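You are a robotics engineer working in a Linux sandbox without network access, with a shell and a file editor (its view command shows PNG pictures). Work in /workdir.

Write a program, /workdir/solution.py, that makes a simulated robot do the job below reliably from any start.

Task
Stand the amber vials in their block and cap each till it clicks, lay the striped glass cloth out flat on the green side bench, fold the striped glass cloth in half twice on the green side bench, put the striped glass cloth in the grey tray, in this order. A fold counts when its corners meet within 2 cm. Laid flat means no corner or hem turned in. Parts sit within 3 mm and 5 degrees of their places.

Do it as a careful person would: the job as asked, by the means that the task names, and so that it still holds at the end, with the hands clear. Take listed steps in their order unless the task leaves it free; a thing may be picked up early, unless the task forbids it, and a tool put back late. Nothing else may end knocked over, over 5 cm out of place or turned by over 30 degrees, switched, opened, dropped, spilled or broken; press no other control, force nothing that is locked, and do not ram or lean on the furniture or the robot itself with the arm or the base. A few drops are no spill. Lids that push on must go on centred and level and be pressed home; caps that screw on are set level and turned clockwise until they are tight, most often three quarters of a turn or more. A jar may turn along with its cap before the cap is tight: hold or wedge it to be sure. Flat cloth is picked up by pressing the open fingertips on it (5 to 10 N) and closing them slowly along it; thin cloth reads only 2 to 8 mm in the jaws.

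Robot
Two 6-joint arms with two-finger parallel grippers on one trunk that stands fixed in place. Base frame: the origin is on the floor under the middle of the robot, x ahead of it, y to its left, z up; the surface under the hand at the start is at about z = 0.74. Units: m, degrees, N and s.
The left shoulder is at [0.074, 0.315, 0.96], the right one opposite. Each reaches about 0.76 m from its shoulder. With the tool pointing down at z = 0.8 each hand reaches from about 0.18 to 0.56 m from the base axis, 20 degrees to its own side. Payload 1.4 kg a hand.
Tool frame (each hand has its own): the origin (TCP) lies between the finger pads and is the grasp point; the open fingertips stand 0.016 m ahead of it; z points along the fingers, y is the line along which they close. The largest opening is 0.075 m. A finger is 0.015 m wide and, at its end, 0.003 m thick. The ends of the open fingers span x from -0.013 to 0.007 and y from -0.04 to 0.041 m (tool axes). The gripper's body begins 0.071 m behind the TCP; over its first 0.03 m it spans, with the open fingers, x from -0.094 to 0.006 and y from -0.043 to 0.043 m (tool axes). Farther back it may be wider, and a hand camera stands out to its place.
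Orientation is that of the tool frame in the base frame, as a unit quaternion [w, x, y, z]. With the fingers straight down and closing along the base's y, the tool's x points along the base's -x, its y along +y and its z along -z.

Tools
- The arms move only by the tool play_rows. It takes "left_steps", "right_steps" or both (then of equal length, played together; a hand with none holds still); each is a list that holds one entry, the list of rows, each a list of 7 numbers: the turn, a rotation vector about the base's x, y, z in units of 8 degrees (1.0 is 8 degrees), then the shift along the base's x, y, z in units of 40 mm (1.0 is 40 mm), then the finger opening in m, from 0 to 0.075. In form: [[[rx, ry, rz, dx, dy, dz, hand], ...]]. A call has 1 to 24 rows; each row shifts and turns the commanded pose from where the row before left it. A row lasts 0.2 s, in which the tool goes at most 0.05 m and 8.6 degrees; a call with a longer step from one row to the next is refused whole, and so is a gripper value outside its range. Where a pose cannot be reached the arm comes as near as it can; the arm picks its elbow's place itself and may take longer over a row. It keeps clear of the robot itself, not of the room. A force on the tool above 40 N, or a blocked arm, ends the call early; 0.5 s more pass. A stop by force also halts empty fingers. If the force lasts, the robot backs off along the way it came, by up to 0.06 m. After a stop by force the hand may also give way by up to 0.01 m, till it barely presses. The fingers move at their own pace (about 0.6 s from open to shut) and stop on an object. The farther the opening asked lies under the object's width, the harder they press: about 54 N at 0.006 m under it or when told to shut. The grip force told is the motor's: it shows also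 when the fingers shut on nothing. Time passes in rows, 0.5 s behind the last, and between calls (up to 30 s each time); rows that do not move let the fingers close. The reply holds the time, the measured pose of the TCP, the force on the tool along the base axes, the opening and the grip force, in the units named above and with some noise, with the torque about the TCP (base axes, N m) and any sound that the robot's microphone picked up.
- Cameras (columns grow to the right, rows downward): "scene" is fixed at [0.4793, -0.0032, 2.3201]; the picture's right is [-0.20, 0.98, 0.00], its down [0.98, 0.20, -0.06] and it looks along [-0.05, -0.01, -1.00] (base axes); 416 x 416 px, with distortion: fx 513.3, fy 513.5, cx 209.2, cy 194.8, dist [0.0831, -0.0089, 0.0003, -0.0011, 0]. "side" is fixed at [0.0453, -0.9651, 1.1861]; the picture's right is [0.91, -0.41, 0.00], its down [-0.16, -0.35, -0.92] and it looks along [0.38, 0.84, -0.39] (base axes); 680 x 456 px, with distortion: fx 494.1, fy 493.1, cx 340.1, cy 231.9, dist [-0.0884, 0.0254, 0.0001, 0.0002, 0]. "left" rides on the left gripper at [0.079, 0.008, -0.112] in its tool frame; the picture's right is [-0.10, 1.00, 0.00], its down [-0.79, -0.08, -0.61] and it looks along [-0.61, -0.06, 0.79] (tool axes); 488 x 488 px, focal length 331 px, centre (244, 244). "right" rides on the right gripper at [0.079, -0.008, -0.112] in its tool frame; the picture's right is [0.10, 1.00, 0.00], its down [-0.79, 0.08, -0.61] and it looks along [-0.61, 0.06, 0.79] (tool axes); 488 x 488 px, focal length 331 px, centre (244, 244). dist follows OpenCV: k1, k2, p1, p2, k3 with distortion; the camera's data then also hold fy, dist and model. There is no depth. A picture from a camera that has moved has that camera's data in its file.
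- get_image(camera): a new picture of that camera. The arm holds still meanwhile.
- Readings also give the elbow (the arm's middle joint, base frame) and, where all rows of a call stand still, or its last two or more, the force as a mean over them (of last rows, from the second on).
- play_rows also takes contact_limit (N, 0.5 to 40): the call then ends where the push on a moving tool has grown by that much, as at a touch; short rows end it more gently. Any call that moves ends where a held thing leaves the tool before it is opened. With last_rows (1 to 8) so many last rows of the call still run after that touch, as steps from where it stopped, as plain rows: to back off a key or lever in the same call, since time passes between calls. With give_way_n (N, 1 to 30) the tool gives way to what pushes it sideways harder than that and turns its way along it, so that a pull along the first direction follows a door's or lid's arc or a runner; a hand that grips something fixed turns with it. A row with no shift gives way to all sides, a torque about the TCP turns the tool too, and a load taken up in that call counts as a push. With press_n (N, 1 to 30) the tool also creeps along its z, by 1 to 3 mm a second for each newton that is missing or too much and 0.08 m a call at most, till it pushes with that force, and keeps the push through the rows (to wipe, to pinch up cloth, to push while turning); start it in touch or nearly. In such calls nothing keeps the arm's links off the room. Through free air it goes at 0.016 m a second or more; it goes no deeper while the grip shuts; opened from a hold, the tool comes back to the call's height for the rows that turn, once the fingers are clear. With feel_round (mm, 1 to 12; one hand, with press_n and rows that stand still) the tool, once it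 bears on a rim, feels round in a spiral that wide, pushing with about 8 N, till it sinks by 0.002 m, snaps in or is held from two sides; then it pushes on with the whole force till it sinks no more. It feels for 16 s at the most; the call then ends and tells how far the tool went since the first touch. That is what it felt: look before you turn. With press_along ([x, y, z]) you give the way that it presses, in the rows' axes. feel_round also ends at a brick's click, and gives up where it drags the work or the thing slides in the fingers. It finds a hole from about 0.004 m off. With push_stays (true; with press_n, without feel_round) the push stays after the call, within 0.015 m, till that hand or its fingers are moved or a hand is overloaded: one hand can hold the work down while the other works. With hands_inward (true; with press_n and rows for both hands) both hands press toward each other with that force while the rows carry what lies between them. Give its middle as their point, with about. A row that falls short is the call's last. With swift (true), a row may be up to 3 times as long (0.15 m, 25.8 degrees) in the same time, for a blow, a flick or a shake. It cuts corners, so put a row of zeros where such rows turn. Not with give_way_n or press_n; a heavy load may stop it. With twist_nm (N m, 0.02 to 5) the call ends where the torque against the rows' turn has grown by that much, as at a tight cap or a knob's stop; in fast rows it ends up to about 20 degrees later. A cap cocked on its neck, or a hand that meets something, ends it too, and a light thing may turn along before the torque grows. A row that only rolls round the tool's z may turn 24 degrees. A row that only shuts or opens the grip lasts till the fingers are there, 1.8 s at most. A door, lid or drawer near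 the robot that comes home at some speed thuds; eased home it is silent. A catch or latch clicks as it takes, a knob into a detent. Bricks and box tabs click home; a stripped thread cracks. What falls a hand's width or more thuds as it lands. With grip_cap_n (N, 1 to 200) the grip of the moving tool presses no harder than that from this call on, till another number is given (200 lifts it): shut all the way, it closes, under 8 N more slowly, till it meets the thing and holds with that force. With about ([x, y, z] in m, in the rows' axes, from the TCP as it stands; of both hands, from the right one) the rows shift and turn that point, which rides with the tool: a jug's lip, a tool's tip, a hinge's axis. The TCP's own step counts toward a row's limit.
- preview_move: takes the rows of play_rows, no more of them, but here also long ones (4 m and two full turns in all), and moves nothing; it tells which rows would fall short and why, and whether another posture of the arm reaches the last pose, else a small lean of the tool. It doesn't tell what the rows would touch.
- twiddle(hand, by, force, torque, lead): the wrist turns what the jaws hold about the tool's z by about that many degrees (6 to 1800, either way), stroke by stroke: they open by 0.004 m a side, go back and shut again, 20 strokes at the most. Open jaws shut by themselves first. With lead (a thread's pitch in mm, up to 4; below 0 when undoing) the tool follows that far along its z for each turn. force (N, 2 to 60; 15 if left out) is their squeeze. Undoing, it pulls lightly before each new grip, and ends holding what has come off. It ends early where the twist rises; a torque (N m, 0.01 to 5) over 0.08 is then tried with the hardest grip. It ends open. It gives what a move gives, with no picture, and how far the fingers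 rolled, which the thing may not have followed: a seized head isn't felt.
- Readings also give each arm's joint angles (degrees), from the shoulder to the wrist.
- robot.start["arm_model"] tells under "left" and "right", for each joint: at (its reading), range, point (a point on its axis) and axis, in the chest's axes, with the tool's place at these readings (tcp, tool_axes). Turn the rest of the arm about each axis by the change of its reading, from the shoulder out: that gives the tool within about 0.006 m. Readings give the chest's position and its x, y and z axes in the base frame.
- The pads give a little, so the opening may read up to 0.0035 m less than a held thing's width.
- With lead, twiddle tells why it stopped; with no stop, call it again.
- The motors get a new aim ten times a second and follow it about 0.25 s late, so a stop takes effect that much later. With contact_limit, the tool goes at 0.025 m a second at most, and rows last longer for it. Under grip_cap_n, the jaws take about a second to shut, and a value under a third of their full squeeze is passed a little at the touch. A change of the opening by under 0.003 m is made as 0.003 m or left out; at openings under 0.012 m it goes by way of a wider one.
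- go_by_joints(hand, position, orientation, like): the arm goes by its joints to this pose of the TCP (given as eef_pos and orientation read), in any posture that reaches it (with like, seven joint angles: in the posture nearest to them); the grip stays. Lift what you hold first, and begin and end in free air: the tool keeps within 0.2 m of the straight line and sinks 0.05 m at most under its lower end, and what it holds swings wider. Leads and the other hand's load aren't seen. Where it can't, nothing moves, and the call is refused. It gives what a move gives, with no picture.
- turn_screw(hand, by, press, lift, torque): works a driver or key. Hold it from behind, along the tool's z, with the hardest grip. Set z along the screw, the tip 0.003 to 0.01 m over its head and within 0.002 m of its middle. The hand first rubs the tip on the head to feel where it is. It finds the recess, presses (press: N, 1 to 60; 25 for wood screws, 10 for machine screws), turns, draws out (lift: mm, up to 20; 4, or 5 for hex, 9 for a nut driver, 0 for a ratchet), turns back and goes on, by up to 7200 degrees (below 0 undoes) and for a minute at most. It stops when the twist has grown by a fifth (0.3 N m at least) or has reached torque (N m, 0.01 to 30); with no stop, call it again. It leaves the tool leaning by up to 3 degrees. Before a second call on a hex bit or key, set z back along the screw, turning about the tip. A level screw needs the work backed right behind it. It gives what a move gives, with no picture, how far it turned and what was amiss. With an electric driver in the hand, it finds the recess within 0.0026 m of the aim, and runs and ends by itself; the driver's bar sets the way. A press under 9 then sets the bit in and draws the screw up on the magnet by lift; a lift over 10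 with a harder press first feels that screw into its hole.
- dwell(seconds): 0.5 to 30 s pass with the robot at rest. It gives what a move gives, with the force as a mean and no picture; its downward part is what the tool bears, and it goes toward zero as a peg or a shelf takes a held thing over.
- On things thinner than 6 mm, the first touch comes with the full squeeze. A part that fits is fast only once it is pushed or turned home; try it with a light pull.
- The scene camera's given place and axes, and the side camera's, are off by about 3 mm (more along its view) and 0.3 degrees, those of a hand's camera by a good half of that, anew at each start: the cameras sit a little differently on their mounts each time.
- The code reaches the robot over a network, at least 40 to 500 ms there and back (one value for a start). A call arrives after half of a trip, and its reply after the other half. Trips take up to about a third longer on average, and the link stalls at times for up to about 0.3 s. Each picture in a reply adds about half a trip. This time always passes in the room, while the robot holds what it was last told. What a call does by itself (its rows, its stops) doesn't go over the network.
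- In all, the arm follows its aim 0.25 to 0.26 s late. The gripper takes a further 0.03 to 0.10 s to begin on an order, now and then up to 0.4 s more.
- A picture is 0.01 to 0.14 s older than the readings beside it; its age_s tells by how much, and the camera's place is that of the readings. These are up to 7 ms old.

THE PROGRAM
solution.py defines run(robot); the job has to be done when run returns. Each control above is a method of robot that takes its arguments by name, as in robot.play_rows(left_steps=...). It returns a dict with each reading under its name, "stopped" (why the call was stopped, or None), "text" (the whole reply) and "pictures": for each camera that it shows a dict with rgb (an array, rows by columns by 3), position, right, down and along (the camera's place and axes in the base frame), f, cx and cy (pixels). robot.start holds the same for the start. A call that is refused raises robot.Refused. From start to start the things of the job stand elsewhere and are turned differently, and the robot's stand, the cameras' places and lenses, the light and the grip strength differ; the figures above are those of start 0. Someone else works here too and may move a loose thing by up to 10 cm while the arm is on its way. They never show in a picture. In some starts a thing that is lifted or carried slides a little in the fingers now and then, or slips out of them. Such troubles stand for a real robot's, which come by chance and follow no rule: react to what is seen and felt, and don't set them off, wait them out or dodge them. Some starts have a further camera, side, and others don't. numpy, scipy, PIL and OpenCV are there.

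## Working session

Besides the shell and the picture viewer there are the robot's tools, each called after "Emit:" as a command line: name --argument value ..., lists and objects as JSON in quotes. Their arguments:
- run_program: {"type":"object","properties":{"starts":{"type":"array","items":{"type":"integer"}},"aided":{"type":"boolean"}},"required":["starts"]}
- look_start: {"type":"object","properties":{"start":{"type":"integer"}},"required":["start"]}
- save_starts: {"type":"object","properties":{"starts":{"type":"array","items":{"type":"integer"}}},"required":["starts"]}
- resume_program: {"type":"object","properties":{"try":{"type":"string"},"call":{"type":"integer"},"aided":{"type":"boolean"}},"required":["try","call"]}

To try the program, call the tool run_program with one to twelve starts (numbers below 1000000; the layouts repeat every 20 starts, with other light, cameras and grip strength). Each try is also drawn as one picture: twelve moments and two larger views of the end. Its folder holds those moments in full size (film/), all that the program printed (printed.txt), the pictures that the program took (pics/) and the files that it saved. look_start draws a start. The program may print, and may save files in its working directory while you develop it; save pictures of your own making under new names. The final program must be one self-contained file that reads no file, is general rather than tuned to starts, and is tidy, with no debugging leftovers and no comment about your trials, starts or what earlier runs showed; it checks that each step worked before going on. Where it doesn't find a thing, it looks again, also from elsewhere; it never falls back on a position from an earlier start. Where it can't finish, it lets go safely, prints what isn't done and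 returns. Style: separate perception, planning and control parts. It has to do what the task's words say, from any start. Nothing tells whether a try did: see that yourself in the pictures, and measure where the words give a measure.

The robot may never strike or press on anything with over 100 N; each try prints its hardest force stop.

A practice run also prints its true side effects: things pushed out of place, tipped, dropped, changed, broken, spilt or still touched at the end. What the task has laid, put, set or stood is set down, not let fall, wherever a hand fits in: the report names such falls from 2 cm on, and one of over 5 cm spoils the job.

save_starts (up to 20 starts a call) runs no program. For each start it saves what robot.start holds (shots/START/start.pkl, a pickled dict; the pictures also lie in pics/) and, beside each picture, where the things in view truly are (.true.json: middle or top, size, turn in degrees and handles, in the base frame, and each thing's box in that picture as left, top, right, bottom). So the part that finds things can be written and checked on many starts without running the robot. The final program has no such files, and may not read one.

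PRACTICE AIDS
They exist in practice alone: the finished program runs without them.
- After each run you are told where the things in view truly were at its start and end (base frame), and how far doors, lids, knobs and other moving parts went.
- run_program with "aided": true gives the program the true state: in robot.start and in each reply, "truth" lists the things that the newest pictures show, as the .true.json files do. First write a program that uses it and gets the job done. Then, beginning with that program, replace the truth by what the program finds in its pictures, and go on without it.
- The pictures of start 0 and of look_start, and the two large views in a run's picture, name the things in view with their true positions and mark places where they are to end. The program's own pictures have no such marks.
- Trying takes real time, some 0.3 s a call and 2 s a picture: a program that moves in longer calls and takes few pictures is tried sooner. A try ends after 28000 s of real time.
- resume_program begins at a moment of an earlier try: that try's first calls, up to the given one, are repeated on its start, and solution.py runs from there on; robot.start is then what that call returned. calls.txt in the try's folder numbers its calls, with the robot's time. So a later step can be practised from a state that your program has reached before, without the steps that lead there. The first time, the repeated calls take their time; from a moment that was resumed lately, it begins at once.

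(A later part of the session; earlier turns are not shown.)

```bash
cd /workdir; cat src/e_ucloth.py
```

```text
# =====================================================================================================
# The job: making room for the cloth
# =====================================================================================================

OPT = dict(press=8.0, unpress=5.0, wide=0.045, speed=0.12, swing=0, hangs=1, second=0.07, taut=0.012, stow=0, lean=22, fold_speed=0.12)


class Mover:
    """Slides the tray or the block along the bench, and back again."""

    def __init__(self, tips, mark, hand):
        self.tips, self.arms, self.model, self.hand = tips, tips.arms, tips.arms.model[hand], hand
        self.mark, self.home = mark, None
        if hand == "right":
            self.name, self.size, self.top = "tray", TRAY_SIZE, TRAY_TOP - 0.01
            self.handle, self.heading, self.width = vec(0, TRAY_SIZE[1] / 2 - 0.003, BENCH_Z + 0.012), 0.0, 0.003
        else:
            self.name, self.size, self.top = "block", BLOCK_SIZE, BLOCK_TOP
            self.handle, self.heading, self.width = vec(0, 0, BENCH_Z + 0.007), -90.0, BLOCK_SIZE[0]

    def rim(self):
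        return self.mark.placed(rectangle(self.size, self.top, 0.01, 0.0)[0])

    def fits(self, view):
        view = copy.copy(view)
        view.clear = view.clear.copy()
        if self.name == "block":
            hide_vials(view, self.mark)
        return self.mark.follow(view, (14, 8, 4, 2)) > 0.5

    def find(self):
        """Looks where it stands now."""
        mark, before = self.mark, self.mark.pose
        for turn in (0, 30, -30):
            pose = gaze(self.model, at_height(before, self.top), 0.2 + 0.8 * max(self.size), turn, 0, 130)
            if pose is None:
                continue
            self.tips.go({self.hand: pose})
            view = self.arms.picture(self.hand)
            for start in (before, None):
                mark.pose = find_box(view, self.size, self.top, range(-45, 46, 5))[1] if start is None else start
                if mark.pose is not None and self.fits(view):
                    note(self.name, mark.pose, turn, start is None)
                    return
        mark.pose = before
        raise Trouble("the %s was not found" % self.name)

    def slide(self, goal):
        arms, hand, wide = self.arms, self.hand, min(self.width + 0.027, OPEN)
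        for tilt in range(0, 46, 5):
            poses = [(self.mark.placed(self.handle, (*pose, 0)) - R @ TIP, R) for pose in np.linspace(self.mark.pose, goal, 5)
                     for R in [tool_axes(np.degrees(pose[2]) + self.heading, tilt)]]
            if min(self.model.margin(p + z * UP, R) for p, R in poses for z in (0, 0.07)) > 3:
                break
        else:
            raise Trouble("the %s is out of reach" % self.name)
        self.tips.go({hand: (poses[0][0] + 0.035 * UP, poses[0][1])}, wide)
        arms.settle(hand, within=0.002)
        stopped = arms.move(hand, *poses[0], speed=0.04)
        if not stopped and arms.pose(hand)[0][2] < poses[0][0][2] + 0.008:
            arms.send({hand: [(*arms.told[hand], opening) for opening in (*np.linspace(wide, self.width, 4), 0, 0)]})
            note("  rim", arms.opening(hand))
            if arms.opening(hand) > max(self.width - 0.005, 0.0005):
                arms.through([{hand: pose} for pose in poses[1:]], speed=0.06)
            arms.relax(hand)
            arms.hold({hand: wide}, rows=2)
        arms.move(hand, *moved(self.model, arms.goal[hand], 0.07 * UP), speed=0.08)
        self.mark.pose = vec(*goal)

    def bring(self, goal):
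        self.home = self.mark.pose if self.home is None else self.home
        for _ in range(4):
            if norm((self.mark.pose - goal) / (0.015, 0.012, 0.08)) < 1:
                return
            self.slide(goal)
            self.find()
        raise Trouble("the %s could not be moved" % self.name)

    def put_back(self):
        if self.home is not None:
            self.find()
            self.bring(self.home)


# =====================================================================================================
# The job: the cloth
# =====================================================================================================

class ClothWork:
    """Spreads the cloth, folds it twice and puts it in the tray."""

    def __init__(self, place):
        self.arms, self.survey, self.models = place.arms, place.survey, place.models
        self.tips = Fingertips(self.arms)
        self.tray, self.block = Mover(self.tips, self.survey.tray, "right"), Mover(self.tips, self.survey.block, "left")
        self.edge = self.survey.bench.pose[0]
        self.centre, self.slant = vec(0.45, 0, BENCH_Z), 0.0

    def spot(self, ahead=0.0, left=0.0, height=0.0):
        """A point measured from the middle of the cloth's place, along the cloth's sides."""
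        return self.centre + ahead * direction(self.slant) + left * direction(self.slant + 90) + height * UP

    def make_room(self):
        """Chooses the cloth's place before the robot, and slides the block and the tray out of it.

        A place to one side is turned toward that side, so that the two arms can pass each other for the first fold."""
        tray, block, right_end = self.survey.tray, self.survey.block, self.survey.ends[0]
        self.tips.park("left")
        y = max(right_end + 0.51, -0.02)
        if self.block.rim()[:, 1].min() < max(right_end + 0.51, -0.045) + 0.275:
            self.block.find()
            self.block.bring(block.pose + (0, y + 0.29 - self.block.rim()[:, 1].min(), 0))
            self.tips.park("left")
        y = min(y, self.block.rim()[:, 1].min() - 0.275)
        self.slant = np.sign(y) * min(2 + 110 * abs(y), 10)
        self.centre = vec(max(self.edge + 0.02 + 0.004 * abs(self.slant), 0.28) + CLOTH_WIDTH / 2, y, BENCH_Z)
        self.tray.find()
        goal = vec(max(self.edge + 0.18, 0.45), min(max(y - 0.32 - TRAY_SIZE[1] / 2, right_end + 0.105), tray.pose[1]), 0)
        if self.tray.rim()[:, 1].max() > y - 0.31 or tray.pose[0] > goal[0] + 0.06:
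            self.tray.bring(goal)

    def room(self):
        posts = [(x, y, 0.026, VIAL_TOP) for x, y, _ in self.survey.block.placed(hole_centres())]
        return Room(posts + [(x, y, 0.004, TRAY_TOP) for x, y, _ in self.tray.rim()], self.survey)

    def nearer_hand(self, point):
        return min(HANDS, key=lambda hand: self.models[hand].distance(point))

    def views(self, targets, distance=0.42):
        """Pictures from above of {hand: point}."""
        poses = {h: gaze(self.models[h], p, distance, -self.models[h].radial(p), 0, 110) for h, p in targets.items()}
        poses = {hand: pose for hand, pose in poses.items() if pose is not None}
        if poses:
            self.tips.go(poses)
        return [self.arms.picture(hand) for hand in poses]

    def look(self):
        """Maps the cloth, looking on where its outline runs out of sight or where it is not found."""
        views = [view for ahead in (-0.11, 0.09) for view in self.views({h: self.spot(ahead, 0.17 * SIDE[h]) for h in HANDS})]
        elsewhere = [self.spot(0, -0.45), self.spot(0, 0.45), self.spot(-0.22), self.spot(0.25)]
        for _ in range(5):
            seen = ClothMap(views, self.survey)
            unseen = seen.unseen_rim() if seen.found() else []
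            if seen.found() and len(unseen) < 8 or not seen.found() and not elsewhere:
                break
            target = unseen[len(unseen) // 2] if seen.found() else elsewhere.pop(0)
            hand = self.nearer_hand(target)
            self.tips.park(other(hand))
            views += self.views({hand: target})
        show(seen, "look", views)
        if not seen.found():
            raise Trouble("the cloth was not found")
        return seen

    # ----- spreading -----

    def lay(self, paths, way, speed):
        """Takes the hanging cloth to the start of the paths, lets it come to rest and lays it."""
        tips, swing = self.tips, 0.11 * OPT["swing"] * (speed > 0.2)
        tips.carry({h: shifted(path[0], swing * way + 0.01 * UP) for h, path in paths.items()}, speed=0.12)
        self.arms.hold(dict.fromkeys(paths, 0.0), rows=4)
        truth("hung", None)
        tips.carry(*[dict(zip(paths, places)) for places in zip(*paths.values())][0 if swing else 1:], speed=speed)

    def trail(self, hand):
        """Lets the cloth hang from one hand and lays it out in a line, so that its lowest corner shows."""
        tips, side, model = self.tips, SIDE[hand], self.models[hand]
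        end = turned(model, self.centre + (0.11, 0.24 * side, 0), 0.0)
        for back in np.arange(0.2, -0.1, -0.02):
            way = end[:3] - vec(max(self.edge + 0.08, 0.3), self.centre[1] - back * side, BENCH_Z)
            path = plan_lay(end, unit(way), 0.55, norm(way))
            if reachable(model, path):
                break
        tips.park(other(hand))
        tips.carry({hand: shifted(end, (0.4 - end[0], 0.1 * side - end[1], 0.4)) if tips.tip(hand)[2] > BENCH_Z + 0.2
                    else np.r_[at_height(tips.tip(hand), BENCH_Z + 0.3), tips.angles[hand][0], 0, 0]},
                   {hand: shifted(path[0], 0.11 * unit(way) + 0.02 * UP)})
        self.lay({hand: path}, unit(way), OPT["speed"])
        tips.release(hand)

    def hang(self, places):
        """Pinches the cloth with one hand and trails it. Tells where that hand let go."""
        (hand,) = places
        self.tips.park(other(hand))
        self.tips.hover(places, 0.05)
        self.tips.pinch(places, 0.05)
        self.trail(hand)
        return at_height(self.tips.tip(hand), BENCH_Z)

    def pair(self, centre, apart, headings):
        return {h: turned(self.models[h], centre + SIDE[h] * apart / 2 * direction(self.slant + 90), headings[h] + self.slant) for h in HANDS}

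    def stretch(self, height, headings):
        """Lifts the cloth with both hands and parts them until it is taut. Tells how far apart they then are."""
        tips, centre, apart = self.tips, self.spot(-0.03, 0, height), self.tips.apart() - 0.025
        between = (tips.tip("left") + tips.tip("right") + centre) / 3
        tips.carry({h: shifted(tips.place(h), 0.06 * UP + 0.008 * unit(between - tips.tip(h))) for h in HANDS},
                   self.pair(centre, apart, headings))
        while tips.apart() > apart - 0.014 and apart < 0.6:
            apart += 0.025
            tips.carry(self.pair(centre, apart, headings))
        note("  taut %.3f %.3f" % (apart, tips.apart())); truth("taut")
        return tips.apart()

    def lay_pair(self, ends, way, top, speed, lean=0.0):
        """Lays what hangs from both hands, with as long a run as the arms and the bench allow."""
        farthest = min(0.76, self.edge + BENCH_DEPTH - 0.05 - 0.04 * OPT["swing"] * (speed > 0.2))
        for run in np.arange(top + 0.17, 0.1, -0.015):
            paths = {h: plan_lay(ends[h], way, top, run, lean) for h in HANDS}
            if all(0.19 < paths[h][0][0] < farthest and reachable(self.models[h], paths[h]) for h in HANDS):
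                break
        note("  lay", way[0], "top %.3f run %.3f" % (top, run))
        self.lay(paths, way, speed)

    def spread_by(self, grasp, places):
        """Takes the cloth by two tips, stretches it and lays it so that it trails."""
        tips, wide = self.tips, OPT["wide"]
        tips.hover(places, wide)
        tips.pinch(places, wide)
        headings = {h: places[h][3] + grasp.turn(h) for h in HANDS}
        apart = self.stretch(0.36 if grasp.side else 0.42, headings)
        way = 1 if grasp.side < 0 else -1
        end = self.spot(way * (CLOTH_WIDTH / 2 - 0.02), 0.0 if grasp.side else -0.02)
        ends = self.pair(end, apart + OPT["taut"] * abs(grasp.side), headings)
        self.lay_pair(ends, way * direction(self.slant), 0.31 if grasp.side or apart < 0.5 else 0.26, OPT["speed"])
        if grasp.side:
            tips.smooth_out(HANDS, wide)
        else:
            tips.release(*HANDS)

    def spread(self, least=0):
        """Works the cloth from a heap to a diagonal, from there to a long edge, and by its edges till it lies flat."""
        best, stale, diagonals, held, shunned = 0.0, 0, 0, None, []
        for step in range(40):
            choice = None
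            try:
                seen = self.look()
                quad = Quad(seen)
                tell_quad(quad)
                if quad.is_flat() and step >= least:
                    return quad
                best, stale = max(best, seen.area), 0 if seen.area > best + 0.04 else stale + 1
                edges = [grasp for grasp in edge_grasps(seen) if stale < (7 if grasp.merit > 2 else 3)]
                pairs = far_grasps(seen) if diagonals < 2 and (step >= OPT["hangs"] or seen.area > 0.4) else []
                for grasps in (edges, pairs, single_grasps(seen, self.models, held)):
                    choice = choice or plan_grasp(self.models, self.room(), grasps, shunned)
                if choice is None:
                    raise Trouble("the cloth is out of reach")
                grasp, places = choice
                mark_places(places); vary("edge" if grasp.side else "pair" if len(places) > 1 else "hang", grasp)
                held = self.spread_by(grasp, places) if len(places) > 1 else self.hang(places)
                best, diagonals, shunned = best * abs(grasp.side), (diagonals + 1) * (len(places) > 1 and not grasp.side), []
            except Trouble as trouble:
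                note("TROUBLE", trouble)
                shunned += [tip.point for tip in choice[0].tips.values()] if choice else []
                self.let_go()
        raise Trouble("the cloth could not be laid flat")

    # ----- folding -----

    def confirm(self, seen, places):
        """Checks from close by that the flat cloth still lies where it was seen."""
        now = ClothMap([self.arms.picture(hand) for hand in places], self.survey)
        note("  differs", [now.differs(seen, place) for place in places.values()])

    def fold(self, quad, layers):
        """Lifts the cloth by the two ends of its middle line and lays it down doubled, the crease toward the robot."""
        tips, models, ends, wide = self.tips, self.models, quad.midline(), (0.05, OPT["second"])[layers - 1]
        axis, centre = bearing(ends[1] - ends[0]), ends.mean(axis=0)
        depth = (0.02, 0.016)[layers - 1] * direction(axis)
        plan = plan_crossing(models, ends[0] + depth, ends[1] - depth)
        if plan is None:
            raise Trouble("the cloth's middle line is out of reach")
        (far, places), near, side = plan, other(plan[0]), SIDE[plan[0]]
        mark_places(places); note("  midline", np.round(ends[:, :2] * 1e3).tolist(), far, "gap %.0f" % (arm_gap(models, places) * 1e3))
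        tips.hover(places, wide)
        self.confirm(quad.seen, places)
        tips.pinch(places, wide)
        if layers > 1 and min(map(self.arms.opening, HANDS)) < 0.0028:
            raise Trouble("the fingers did not catch both layers")
        hang, last_axis = (CLOTH_LENGTH, CLOTH_WIDTH)[layers - 1] / 2 - wide / 2, (70, 85)[layers - 1] * side
        apart, way = norm(ends[1] - ends[0] - 2 * depth) + 0.004, -direction(last_axis - 90 * side)
        tilts = {far: (places[far][4], 0), near: (places[near][4], (10, 35)[layers - 1])}

        def held(middle, part):
            turn = axis + part * (last_axis - axis)
            return {h: turned(models[h], middle + sign * apart / 2 * direction(turn), turn, np.interp(part, (0.2, 1), tilts[h]))
                    for h, sign in ((far, 1), (near, -1))}

        end = vec(0.38, (0.0, 0.05)[layers - 1] * side, BENCH_Z)
        lifted, over = centre + (hang + 0.04) * UP, end - 0.16 * way + (hang + 0.04) * UP
        tips.carry(held(centre + 0.05 * UP, 0.08), *[held(lifted + part * (over - lifted), part) for part in np.linspace(0.28, 1, 4)],
                   speed=0.1)
        truth("turned")
        self.lay_pair(held(end, 1), way, hang + 0.008, OPT["fold_speed"], OPT["lean"])
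        truth("laid")
        tips.release(*HANDS)

    def stow(self, quad):
        """Takes the folded cloth by its last crease and draws it over the tray's rim into the tray."""
        tips, tray, model = self.tips, self.survey.tray, self.models["right"]
        self.tray.find()
        depth, wide = ((0.012, 0.05), (0.02, 0.065))[OPT["stow"]]
        place = level_place(model, quad.midline()[0] + depth * quad.ahead, bearing(quad.left))
        if place is None:
            raise Trouble("the folded cloth is out of reach")
        tips.park("left")
        tips.hover({"right": place}, wide)
        self.confirm(quad.seen, {"right": place})
        tips.pinch({"right": place}, wide)
        yaw = float(np.degrees(tray.pose[2]))
        path = [vec(*tray.placed((0, y, BENCH_Z + z)), yaw, 0, roll)
                for y, z, roll in ((0.33, 0.23, 0), (0.3, 0.2, 0), (0.08, 0.125, 0), (-0.08, 0.018, 25))]
        tips.carry({"right": shifted(place, 0.06 * quad.ahead + 0.23 * UP)}, {"right": path[0]}, speed=0.1)
        truth("carried")
        tips.carry(*[{"right": place} for place in path[1:]], speed=0.1)
        truth("laid")
        tips.release("right")

    def let_go(self):
        """After a step that did not work: lays down what is held, and frees the hands."""
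        arms, tips = self.arms, self.tips
        holders, shut = [hand for hand in HANDS if tips.holds(hand)], [hand for hand in HANDS if arms.jaws[hand] == 0]
        try:
            if holders and max(tips.tip(hand)[2] for hand in holders) < BENCH_Z + 0.05:
                tips.smooth_out(shut, 0.05)
            elif len(holders) == 1:
                self.trail(holders[0])
            elif holders:
                pairs = [self.pair(self.spot(ahead, 0, height), max(tips.apart() - 0.02, 0.24), dict.fromkeys(HANDS, 0.0))
                         for ahead, height in ((-0.07, 0.35), (0.1, 0.015))]
                tips.carry(*pairs)
        except Trouble as trouble:
            note("TROUBLE in let_go", trouble)
        low = [hand for hand in HANDS if arms.jaws[hand] == 0]
        if low:
            tips.release(*low)
```

```bash
cd /workdir; cat src/b_ucloth.py src/c_uplan.py
```

```text
# =====================================================================================================
# Perception: the cloth
# =====================================================================================================

CLOTH_LENGTH, CLOTH_WIDTH, STRIPE_WIDTH, STRIPE_PITCH = 0.474, 0.336, 0.009, 0.056
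VIAL_TOP = BLOCK_TOP + 0.04


def heap_posts(views, survey):
    """The crumpled cloth as posts: the largest patch where no picture shows the bare bench or a landmark."""
    near, y = survey.bench.pose[0], survey.block.pose[1]
    plan = Plan((near + 0.01, y - 0.7), (near + BENCH_DEPTH - 0.01, y + 0.1), 0.008)
    levels = np.array([greenness(view, plan.pixels(view, BENCH_Z + 0.004)) for view in views])
    mask = np.any(levels < 0.4, axis=0) & ~np.any(levels > 0.6, axis=0)
    mask &= ~survey.block.covers(plan.xy, BLOCK_SIZE, 0.015) & ~survey.tray.covers(plan.xy, TRAY_SIZE, 0.02)
    depth = ndimage.distance_transform_edt(largest(ndimage.binary_opening(mask, iterations=2))) * plan.cell
    return [(*plan.xy[i, j], 0.004, BENCH_Z + min(1.2 * depth[i, j], 0.07)) for i, j in np.argwhere(depth > 0)
            if depth[i, j] < 0.02 or i % 2 == j % 2 == 0]


def shows_cloth(view, in_tray):
    """Per pixel, 1 on the cloth and 0 on the green bench and on dark things; the tray differs by its cool colour."""
    levels = [1 - view.green / view.bench_green, view.light - view.bench_light + 1.7]
    return np.clip(np.min(levels + [(view.red + view.amber + 0.05) / 0.1] * in_tray, axis=0), 0, 1)


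def prism(points, top):
    return np.array([at_height(point, z) for point in points for z in (BENCH_Z, top)])


def hide_vials(view, block):
    for centre in block.placed(hole_centres()):
        view.hide(prism(circle(CAP.radius, 8)[0] + centre, VIAL_TOP), 2)


class ClothMap:
    """The cloth seen from above, pieced together from pictures. If strict, any one picture can rule a place out."""

    def __init__(self, views, survey, strict=False, in_tray=False):
        near, block, tray, self.survey = survey.bench.pose[0], survey.block, survey.tray, survey
        plan = self.plan = Plan((near + 0.002, max(survey.ends[0], -0.8)), (near + BENCH_DEPTH - 0.01, min(survey.ends[1], 0.8)), 0.002)
        z, weights, layers = BENCH_Z + (0.008 if in_tray else 0.002), [], []
        for view in map(copy.copy, views):
            view.clear = view.clear.copy()
            hide_vials(view, block)
            view.hide(prism(block.placed(rectangle(BLOCK_SIZE, 0, 1.0, 0)[0]), BLOCK_TOP), 2)
            if not in_tray:
                view.hide(prism(tray.placed(rectangle(TRAY_SIZE, 0, 1.0, 0.008)[0]), TRAY_TOP), 2)
            inside = cv2.distanceTransform(np.pad(view.clear, 1).astype(np.uint8), cv2.DIST_L2, 3)[1:-1, 1:-1]
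            images = np.dstack([inside, shows_cloth(view, in_tray), view.red]).astype(np.float32)
            seen = cv2.remap(images, plan.pixels(view, z).astype(np.float32), None, cv2.INTER_LINEAR)
            height, spread = view.position[2] - z, np.sum((plan.xy - view.position[:2]) ** 2, axis=-1)
            weights.append(np.clip(seen[..., 0] / 15 - 0.07, 0, 1) ** 2 * height ** 6 / (height ** 2 + spread) ** 5)
            layers.append(np.moveaxis(seen[..., 1:], -1, 0))
        weights, layers = np.array(weights), np.array(layers)
        self.known = weights.max(axis=0) > 0
        self.cover, self.red = np.sum(weights[:, None] * layers, axis=0) / np.maximum(weights.sum(axis=0), 1e-12)
        if strict:
            self.cover = np.where(weights > 0, layers[:, 0], 1).min(axis=0) * self.known
        solid = ndimage.binary_dilation(ndimage.binary_erosion(self.cover > 0.5, iterations=3), iterations=10)
        labels, count = ndimage.label(ndimage.binary_opening(solid & (self.cover > 0.5)))
        striped = np.bincount(labels[self.red > 0.25], minlength=count + 2)[1:]
        self.mask = ndimage.binary_fill_holes(labels == striped.argmax() + 1) & (striped.max() > 60)
        self.cells = np.pad(plan.xy[self.mask], ((0, 0), (0, 1)), constant_values=BENCH_Z)
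        self.area = len(self.cells) * plan.cell ** 2 / (CLOTH_LENGTH * CLOTH_WIDTH)
        rims = cv2.findContours(self.mask.astype(np.uint8), cv2.RETR_EXTERNAL, cv2.CHAIN_APPROX_NONE)[0]
        self.outline = np.array([plan.point(index[::-1]) for rim in rims for index in rim[:, 0]]).reshape(-1, 3)

    def at(self, layer, points):
        return ndimage.map_coordinates(layer.astype(np.float32), self.plan.index(points).T, order=1)

    def found(self):
        return self.area > 0.03

    def unseen_rim(self):
        """The points of the outline beyond which the pictures show nothing."""
        rim, survey = self.outline, self.survey
        beside = survey.tray.covers(rim, TRAY_SIZE, 0.02) | survey.block.covers(rim, BLOCK_SIZE, 0.025)
        return rim[(self.at(ndimage.binary_dilation(~self.known, iterations=2), rim) > 0.5) & ~beside]

    def differs(self, other, point):
        """Whether the two maps disagree about the cloth round this point."""
        both = self.known & other.known & (np.linalg.norm(self.plan.xy - point[:2], axis=-1) < 0.15)
        return ndimage.binary_erosion(both & ((self.cover > 0.5) != (other.cover > 0.5)), iterations=3).sum() > 25

    def inward(self, point, radius=0.05):
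        """The direction from a point of the outline into the cloth."""
        return unit(self.cells[np.linalg.norm(self.cells - point, axis=1) < radius].mean(axis=0) - point)

    @cached_property
    def tips(self):
        """The places where the outline turns sharply outward or touches its hull."""
        rim = self.outline
        back, on = (unit_rows(np.roll(rim, shift, axis=0) - rim) for shift in (11, -11))
        hollow = self.at(self.mask, rim + 0.008 * unit_rows(back + on)) < 0.5
        sharpness = np.sum(back * on, axis=1) - 2 * hollow + np.linspace(0, 1e-6, len(rim))
        numbers = list(np.nonzero((sharpness > -0.7) & (sharpness == ndimage.maximum_filter1d(sharpness, 25, mode="wrap")))[0])
        for point in cv2.approxPolyDP(cv2.convexHull(rim[:, :2].astype(np.float32)), 0.008, True)[:, 0]:
            distances = np.linalg.norm(rim[:, :2] - point, axis=1)
            numbers += [distances.argmin()] * bool(distances[numbers].min(initial=1.0) > 0.03)
        return [Tip(self, number) for number in numbers]

    @cached_property
    def stripes(self):
        """The points that lie on stripes, and the stripes' bearings there."""
        slope = np.gradient(ndimage.gaussian_filter(np.clip(self.red, 0, 0.6), 1.0))
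        doubled = ndimage.gaussian_filter((slope[0] + 1j * slope[1]) ** 2, 2.5)
        on = self.mask & (self.red > 0.25)
        return self.cells[on[self.mask]], np.degrees(np.angle(-doubled[on])) / 2

    def shows_hem(self, start, end, inward):
        """How much of the strip along this line has only stripes that run along it, as beside a long edge on top."""
        (points, bearings), length = self.stripes, norm(end - start)
        share, depth = (points - start) @ (end - start) / length ** 2, (points - start) @ inward
        parallel, strip = np.abs(wrap(2 * (bearings - bearing(end - start)))) < 50, (depth > -0.015) & (depth < 0.08)
        one_stripe = STRIPE_WIDTH * 0.14 * length / self.plan.cell ** 2
        good, bad = (np.histogram(share[strip & which], 6, (0.08, 0.92))[0] / one_stripe for which in (parallel, ~parallel))
        return np.mean((good > 0.45) & (bad < np.maximum(0.35, 0.6 * good))) - 0.5 * bad.mean()

    def span(self, point, way, reach=0.35):
        """How far back and how far on the line through a point of the cloth stays on it."""
        steps = np.arange(-reach, reach, 0.0005)
        cover = np.where(ndimage.binary_erosion(self.mask, iterations=2), 1, self.cover)
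        return steps[np.nonzero(largest(self.at(cover, point + steps[:, None] * way) > 0.5) | (np.abs(steps) < 0.0004))[0][[0, -1]]]


class Tip:
    """A place where the outline sticks out, and how well it matches a corner of the cloth that lies open."""

    def __init__(self, seen, number):
        rim = np.roll(seen.outline, -number, axis=0)
        self.point, self.inward, self.match = rim[0], seen.inward(rim[0]), 0.0
        self.long = self.short = self.red_hem = None
        legs = [part[:np.argmax(far > 0.055)][4:] for part in (rim, rim[::-1]) for far in [np.linalg.norm(part - rim[0], axis=1)]]
        if min(map(len, legs)) < 8:
            return
        middles = [leg.mean(axis=0) for leg in legs]
        ways = [unit(np.linalg.svd(leg - middle)[2][0]) for leg, middle in zip(legs, middles)]
        ways = [way * np.sign(way @ (middle - rim[0])) for way, middle in zip(ways, middles)]
        skew = abs(np.degrees(np.arcsin(np.clip(ways[0] @ ways[1], -1, 1))))
        if skew > 35 or unit(ways[0] + ways[1]) @ self.inward < 0.5:
            return
        vertex = middles[0] + ways[0] * np.linalg.lstsq(np.column_stack([ways[0], -ways[1]]), middles[1] - middles[0], rcond=None)[0][0]
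        crooked = max(np.std(np.cross(leg, way)[:, 2]) for leg, way in zip(legs, ways))
        u, v = (grid.reshape(-1, 1) for grid in np.meshgrid(np.arange(0.006, 0.056, 0.004), np.arange(0.002, 0.072, 0.002)))
        fits = []
        for long, red_hem, shift in np.ndindex(2, 2, 3):
            first = (STRIPE_PITCH - STRIPE_WIDTH / 2, STRIPE_WIDTH / 2)[red_hem] + 0.003 * (shift - 1)
            stripes = np.exp(-(((v[:, 0] - first + STRIPE_PITCH / 2) % STRIPE_PITCH - STRIPE_PITCH / 2) / 0.005) ** 2) * (red_hem | (v[:, 0] > 0.02))
            red = np.clip(seen.at(seen.red, vertex + u * ways[long] + v * ways[1 - long]), 0.1, 0.5)
            fits.append((np.corrcoef(stripes, red + 1e-9 * u[:, 0])[0, 1], long, red_hem))
        likeness, long, red_hem = max(fits)
        self.long, self.short, self.red_hem = ways[long], ways[1 - long], bool(red_hem)
        self.match = likeness - max(skew - 10, 0) / 100 - 100 * max(crooked - 0.0012, 0) - 25 * max(norm(vertex - rim[0]) - 0.005, 0)
        if self.is_corner():
            self.inward = unit(self.long + self.short)

    def is_corner(self):
        return self.match > 0.55


class Quad:
    """The cloth's outline as four corners: near left, near right, far right and far left."""

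    def __init__(self, seen):
        self.seen, rim = seen, seen.outline
        points, bearings = seen.stripes
        turn = np.degrees(np.angle(np.exp(4j * np.radians(bearings)).sum())) / 4
        self.ahead, self.left = direction(turn), direction(turn + 90)
        self.stripes_across = np.mean(np.abs(wrap(2 * (bearings - turn))) > 90) > 0.5
        numbers = [int(np.argmax(rim @ direction(turn + angle))) for angle in (135, 225, 315, 45)]
        self.corners = rim[numbers]
        self.centre = self.corners.mean(axis=0)
        self.sides = np.linalg.norm(np.roll(self.corners, -1, axis=0) - self.corners, axis=1)
        self.size = np.ptp(rim @ self.ahead), np.ptp(rim @ self.left)
        self.matches = np.array([max((tip.match for tip in seen.tips if norm(tip.point - corner) < 0.015), default=0.0)
                                 for corner in self.corners])
        chords = self.corners[:, :2].astype(np.float32)
        offsets = np.array([-cv2.pointPolygonTest(chords, (float(x), float(y)), True) for x, y, _ in rim])
        self.bulge, self.dent = offsets.max(), -offsets.min()

    def midline(self):
        """Where the line that halves the cloth from left to right meets the near and the far edge."""
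        depths = np.linspace(*self.seen.span(self.centre, self.ahead), 18)[1:-1]
        spans = np.array([self.seen.span(self.centre + depth * self.ahead, self.left) for depth in depths])
        widths = spans[:, 1] - spans[:, 0]
        weights = np.exp(-(np.minimum(widths - np.percentile(widths, 75), 0) / 0.006) ** 2)
        system = np.vstack([np.column_stack([weights, weights * depths]), (0, 0.08)])
        offset, slope = np.linalg.lstsq(system, np.r_[weights * spans.mean(axis=1), 0], rcond=None)[0]
        centre, way = self.centre + offset * self.left, unit(self.ahead + slope * self.left)
        return centre + self.seen.span(centre, way)[:, None] * way

    def is_open(self):
        """Whether most of the cloth lies open, its long side from left to right."""
        return self.seen.area > 0.85 and self.stripes_across

    def is_flat(self):
        short = np.abs(self.sides - np.tile((CLOTH_LENGTH, CLOTH_WIDTH), 2)) / np.tile((0.025, 0.02), 2)
        return self.seen.area > 0.94 and short.max() < 1 and self.matches.min() > 0.55 and self.bulge < 0.015 and self.dent < 0.02

    def is_folded(self, times):
        """Whether the outline is that of the cloth folded in half so many times, with its corners together."""
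        depth, width = ((CLOTH_LENGTH / 2, CLOTH_WIDTH), (CLOTH_WIDTH / 2, CLOTH_LENGTH / 2))[times - 1]
        excess = self.sides - np.tile((width, depth), 2)
        return self.stripes_across == (times == 2) and -0.035 < excess.min() and excess.max() < 0.025 and self.bulge < 0.025


# =====================================================================================================
# Planning: holding cloth. A place is (x, y, z, heading, tilt, roll) of a hand's fingertips.
# =====================================================================================================

TIP = vec(0.003, 0.0, 0.016)
AHEAD, LEFT = vec(1, 0, 0), vec(0, 1, 0)
SIDE = {"left": 1.0, "right": -1.0}
MOST_TWIST, WRIST_LENGTH, TRUNK_CLEAR = 108.0, 0.26, 0.2


def other(hand):
    return HANDS[1 - HANDS.index(hand)]


def shifted(place, by):
    return place + np.r_[by, 0, 0, 0]


def least_angle(model, tip, axes_at, most):
    """The smallest angle at which the arm reaches the tip with these axes, or None."""
    def reached(angle):
        R = axes_at(angle)
        return model.margin(tip - R @ TIP, R) > 3

    good = next((angle for angle in sorted(range(-30, most + 1, 5), key=abs) if reached(angle)), None)
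    if good:
        bad = good - 5 * np.sign(good)
        for _ in range(4):
            good, bad = ((good + bad) / 2, bad) if reached((good + bad) / 2) else (good, (good + bad) / 2)
    return good


def level_place(model, point, heading, tilt=0.0):
    """The place with both fingertips level on this point and a tilt as near to the given one as the arm reaches, or None."""
    beyond = at_height(point + 0.012 * direction(model.radial(point)), BENCH_Z + 0.02)
    extra = least_angle(model, beyond, lambda angle: tool_axes(heading, tilt + angle), int(50 - tilt))
    return None if extra is None else vec(*point[:3], heading, tilt + extra, 0)


def leaning(model, tip, axes):
    """The pose with the fingertips here and these axes, but leaning away from the arm's base as far as it must."""
    axis = np.cross(direction(model.radial(tip)), UP)

    def axes_at(angle):
        return rot(np.radians(angle) * axis) @ axes

    angle = least_angle(model, tip, axes_at, 45 if tip[2] < BENCH_Z + 0.04 else 100)
    return None if angle is None else (tip - axes_at(angle) @ TIP, axes_at(angle))


def carry_pose(model, place):
    return leaning(model, place[:3], tool_axes(*place[3:]))


def moved(model, pose, by):
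    """The pose shifted by so much, leaning if it must."""
    p, R = pose
    return leaning(model, p + R @ TIP + by, R) or (p + by, R)


def turned(model, point, heading, tilt=0.0):
    """The place at this point whose heading is as near to the given one as the wrist allows."""
    radial = model.radial(point)
    return vec(*point, radial + np.clip(heading - radial, -MOST_TWIST, MOST_TWIST), tilt, 0)


def reachable(model, places):
    return all(carry_pose(model, place) is not None for a, b in zip(places, places[1:]) for place in np.linspace(a, b, 4))


def plan_carry(model, start, stops, counts):
    """Poses from the start pose through the places, with so many rows from each to the next; None if out of reach."""
    places = np.vstack([np.linspace(a, b, count + 1)[1:] for a, b, count in zip(stops, stops[1:], counts)])
    poses = [carry_pose(model, place) for place in np.vstack([stops[0], places])]
    if any(pose is None for pose in poses):
        return None
    first = rotvec(start[1] @ poses[0][1].T)
    fade = min(1 + np.degrees(norm(first)) / 5, len(places))
    axes = [rot(first * max(1 - row / fade, 0)) @ R for row, (_, R) in enumerate(poses)][1:]
    return [(place[:3] - R @ TIP, R) for place, R in zip(places, axes)]


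def plan_pinch(model, room, point, wish, turn=0.0):
    """(cost, place) for a pinch at the point that closes about across the wished heading and is then turned by so much."""
    cloud, best = hand_cloud(model, 0.06), (np.inf, None)
    for change, flip in ((change, flip) for change in sorted(range(-90, 91, 15), key=abs) for flip in (0, 180)):
        twist = wrap(wish + change + flip - model.radial(point))
        cost = (change / 30) ** 2 + abs(twist) / 300 + max(abs(twist) - 100, abs(twist + turn) - 100, 0) / 20
        place = level_place(model, point, model.radial(point) + twist) if cost < best[0] else None
        if place is not None and point[0] - 0.022 * abs(direction(place[3])[1]) > room.wall - BENCH_DEPTH + 0.003:
            gap = room.clearance(point + (cloud - TIP) @ tool_axes(*place[3:]).T)
            cost += abs(place[4]) / 25 + (3 * max(1 - gap / 0.01, 0)) ** 2
            best = (cost, place) if cost < best[0] else best
    return best


def plan_lay(end, way, top, run, lean=0.0):
    """Places for laying what hangs from this height, as the fingertips go so far along the way to the end.

    The path is shallowest where the cloth touches down, so that its hem trails and does not curl under."""
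    roll = lean * np.sign(np.cross(way, direction(end[3]))[2])
    return [shifted(end, height * UP - back * way) + (0, 0, 0, 0, 0, share * roll) for back, height, share in
            ((run, top, 0), (0.55 * run + 0.014, 0.64 * top + 0.01, 0), (0.03, 0.027, 0.9), (0, 0.008 + 0.0002 * lean, 1))]


def exact_pose(place):
    R = tool_axes(*place[3:])
    return place[:3] - R @ TIP, R


def arm_gap(models, places):
    """The least distance between the two arms with the fingertips at these places or close over them."""
    gaps = []
    for height in (0.0, 0.06):
        left, right = (models[h].balls(*exact_pose(shifted(places[h], height * UP))) for h in HANDS)
        gaps.append((np.linalg.norm(left[:, None, :3] - right[:, :3], axis=2) - left[:, 3:] - right[:, 3]).min())
    return min(gaps)


def plan_crossing(models, near, far):
    """(far hand, {hand: place}) for pinches at a near and a far point, across the line between them; None if there are none."""
    axis, options = bearing(far - near), []
    for hand in HANDS:
        for tilts in np.ndindex(9, 3):
            places = {other(hand): level_place(models[other(hand)], near, axis, 5 * tilts[0]),
                      hand: level_place(models[hand], far, axis, -8 * tilts[1])}
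            if all(place is not None for place in places.values()):
                tilt, far_tilt = places[other(hand)][4], places[hand][4]
                if near[0] - WRIST_LENGTH * np.sin(np.radians(tilt)) > TRUNK_CLEAR:
                    gap = arm_gap(models, places)
                    options += [(min(gap, 0.035) - 0.0002 * (abs(tilt) + abs(far_tilt)), hand, places)] * bool(gap > 0.004)
    return max(options, key=lambda option: option[0])[1:] if options else None


# =====================================================================================================
# Planning: where to take the cloth next in order to spread it
# =====================================================================================================

class Grasp:
    """Tips of the cloth to be pinched, {hand: tip}. For a long edge, side is 1 if the cloth lies beyond it, else -1."""

    def __init__(self, merit, tips, side=0):
        self.merit, self.tips, self.side = merit, tips, side

    def turn(self, hand):
        """How far the hand must turn, after the pinch, for the cloth to hang untwisted from left to right."""
        tip, across = self.tips[hand], self.tips[other(hand)].point - self.tips[hand].point
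        return wrap(-90 * SIDE[hand] - bearing(tip.long if self.side and tip.is_corner() and tip.long @ across > 0 else across))


def tip_pairs(seen):
    return [dict(left=a, right=b) for a in seen.tips for b in seen.tips if a.point[1] - b.point[1] > 0.2]


def edge_grasps(seen):
    """The long edges that show: by two like corners, or by a corner and the tip toward which its hem runs."""
    for tips in tip_pairs(seen):
        corner, end = sorted(tips.values(), key=lambda tip: -tip.match)
        way, length = unit(end.point - corner.point), norm(end.point - corner.point)
        if not corner.is_corner() or not 0.28 < length < 0.505:
            continue
        across = np.cross(unit(tips["left"].point - tips["right"].point), UP)
        side = np.sign((corner.short - corner.long * (corner.short @ way)) @ across)
        hem = max(seen.shows_hem(corner.point, end.point, side * across),
                  seen.shows_hem(corner.point, corner.point + 0.33 * corner.long, corner.short) - 0.2)
        askew = np.degrees(np.arccos(np.clip(corner.long @ way, -1, 1)))
        if end.is_corner() and end.red_hem == corner.red_hem and end.long @ way < 0 and askew < 60 and hem > 0.1:
            yield Grasp(1 + corner.match + 2 * end.match + hem / 2 - 2 * abs(length - CLOTH_LENGTH), tips, side)
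        elif end.match < 0.8 and askew < 25 and hem > 0.4 and length > 0.34:
            yield Grasp(corner.match + hem - 5 * abs(length - CLOTH_LENGTH) - askew / 50, tips, side)


def far_grasps(seen):
    """Pairs of tips that lie far apart."""
    return [Grasp(10 * length + 0.4 * sum(tip.is_corner() for tip in tips.values()), tips) for tips in tip_pairs(seen)
            for length in [norm(tips["left"].point - tips["right"].point)] if length > 0.32]


def single_grasps(seen, models, last):
    """Single tips: corners and those that stick out far, but not the one that was held last."""
    middle = seen.cells.mean(axis=0)
    return [Grasp(10 * norm(tip.point - (middle if last is None else last)) + tip.is_corner(), {hand: tip})
            for tip in seen.tips for hand in [min(HANDS, key=lambda hand: models[hand].distance(tip.point))]]


def plan_grasp(models, room, grasps, shunned):
    """(grasp, {hand: place}) for the best of the grasps that the hands can make, or None."""
    def worth(grasp):
        return grasp.merit - sum(norm(tip.point - point) < 0.025 for tip in grasp.tips.values() for point in shunned) / 2

    best = (-np.inf, None)
    for grasp in sorted(grasps, key=worth, reverse=True)[:8]:
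        if worth(grasp) > best[0]:
            plans = {hand: plan_pinch(models[hand], room, tip.point + 0.028 * tip.inward, bearing(tip.inward),
                                      grasp.turn(hand) if len(grasp.tips) > 1 else 0.0) for hand, tip in grasp.tips.items()}
            places, cost = {hand: plan[1] for hand, plan in plans.items()}, sum(plan[0] for plan in plans.values())
            if cost < 25 and (len(places) == 1 or arm_gap(models, places) > 0.012) and worth(grasp) - cost / 15 > best[0]:
                best = (worth(grasp) - cost / 15, (grasp, places))
    return best[1]
```

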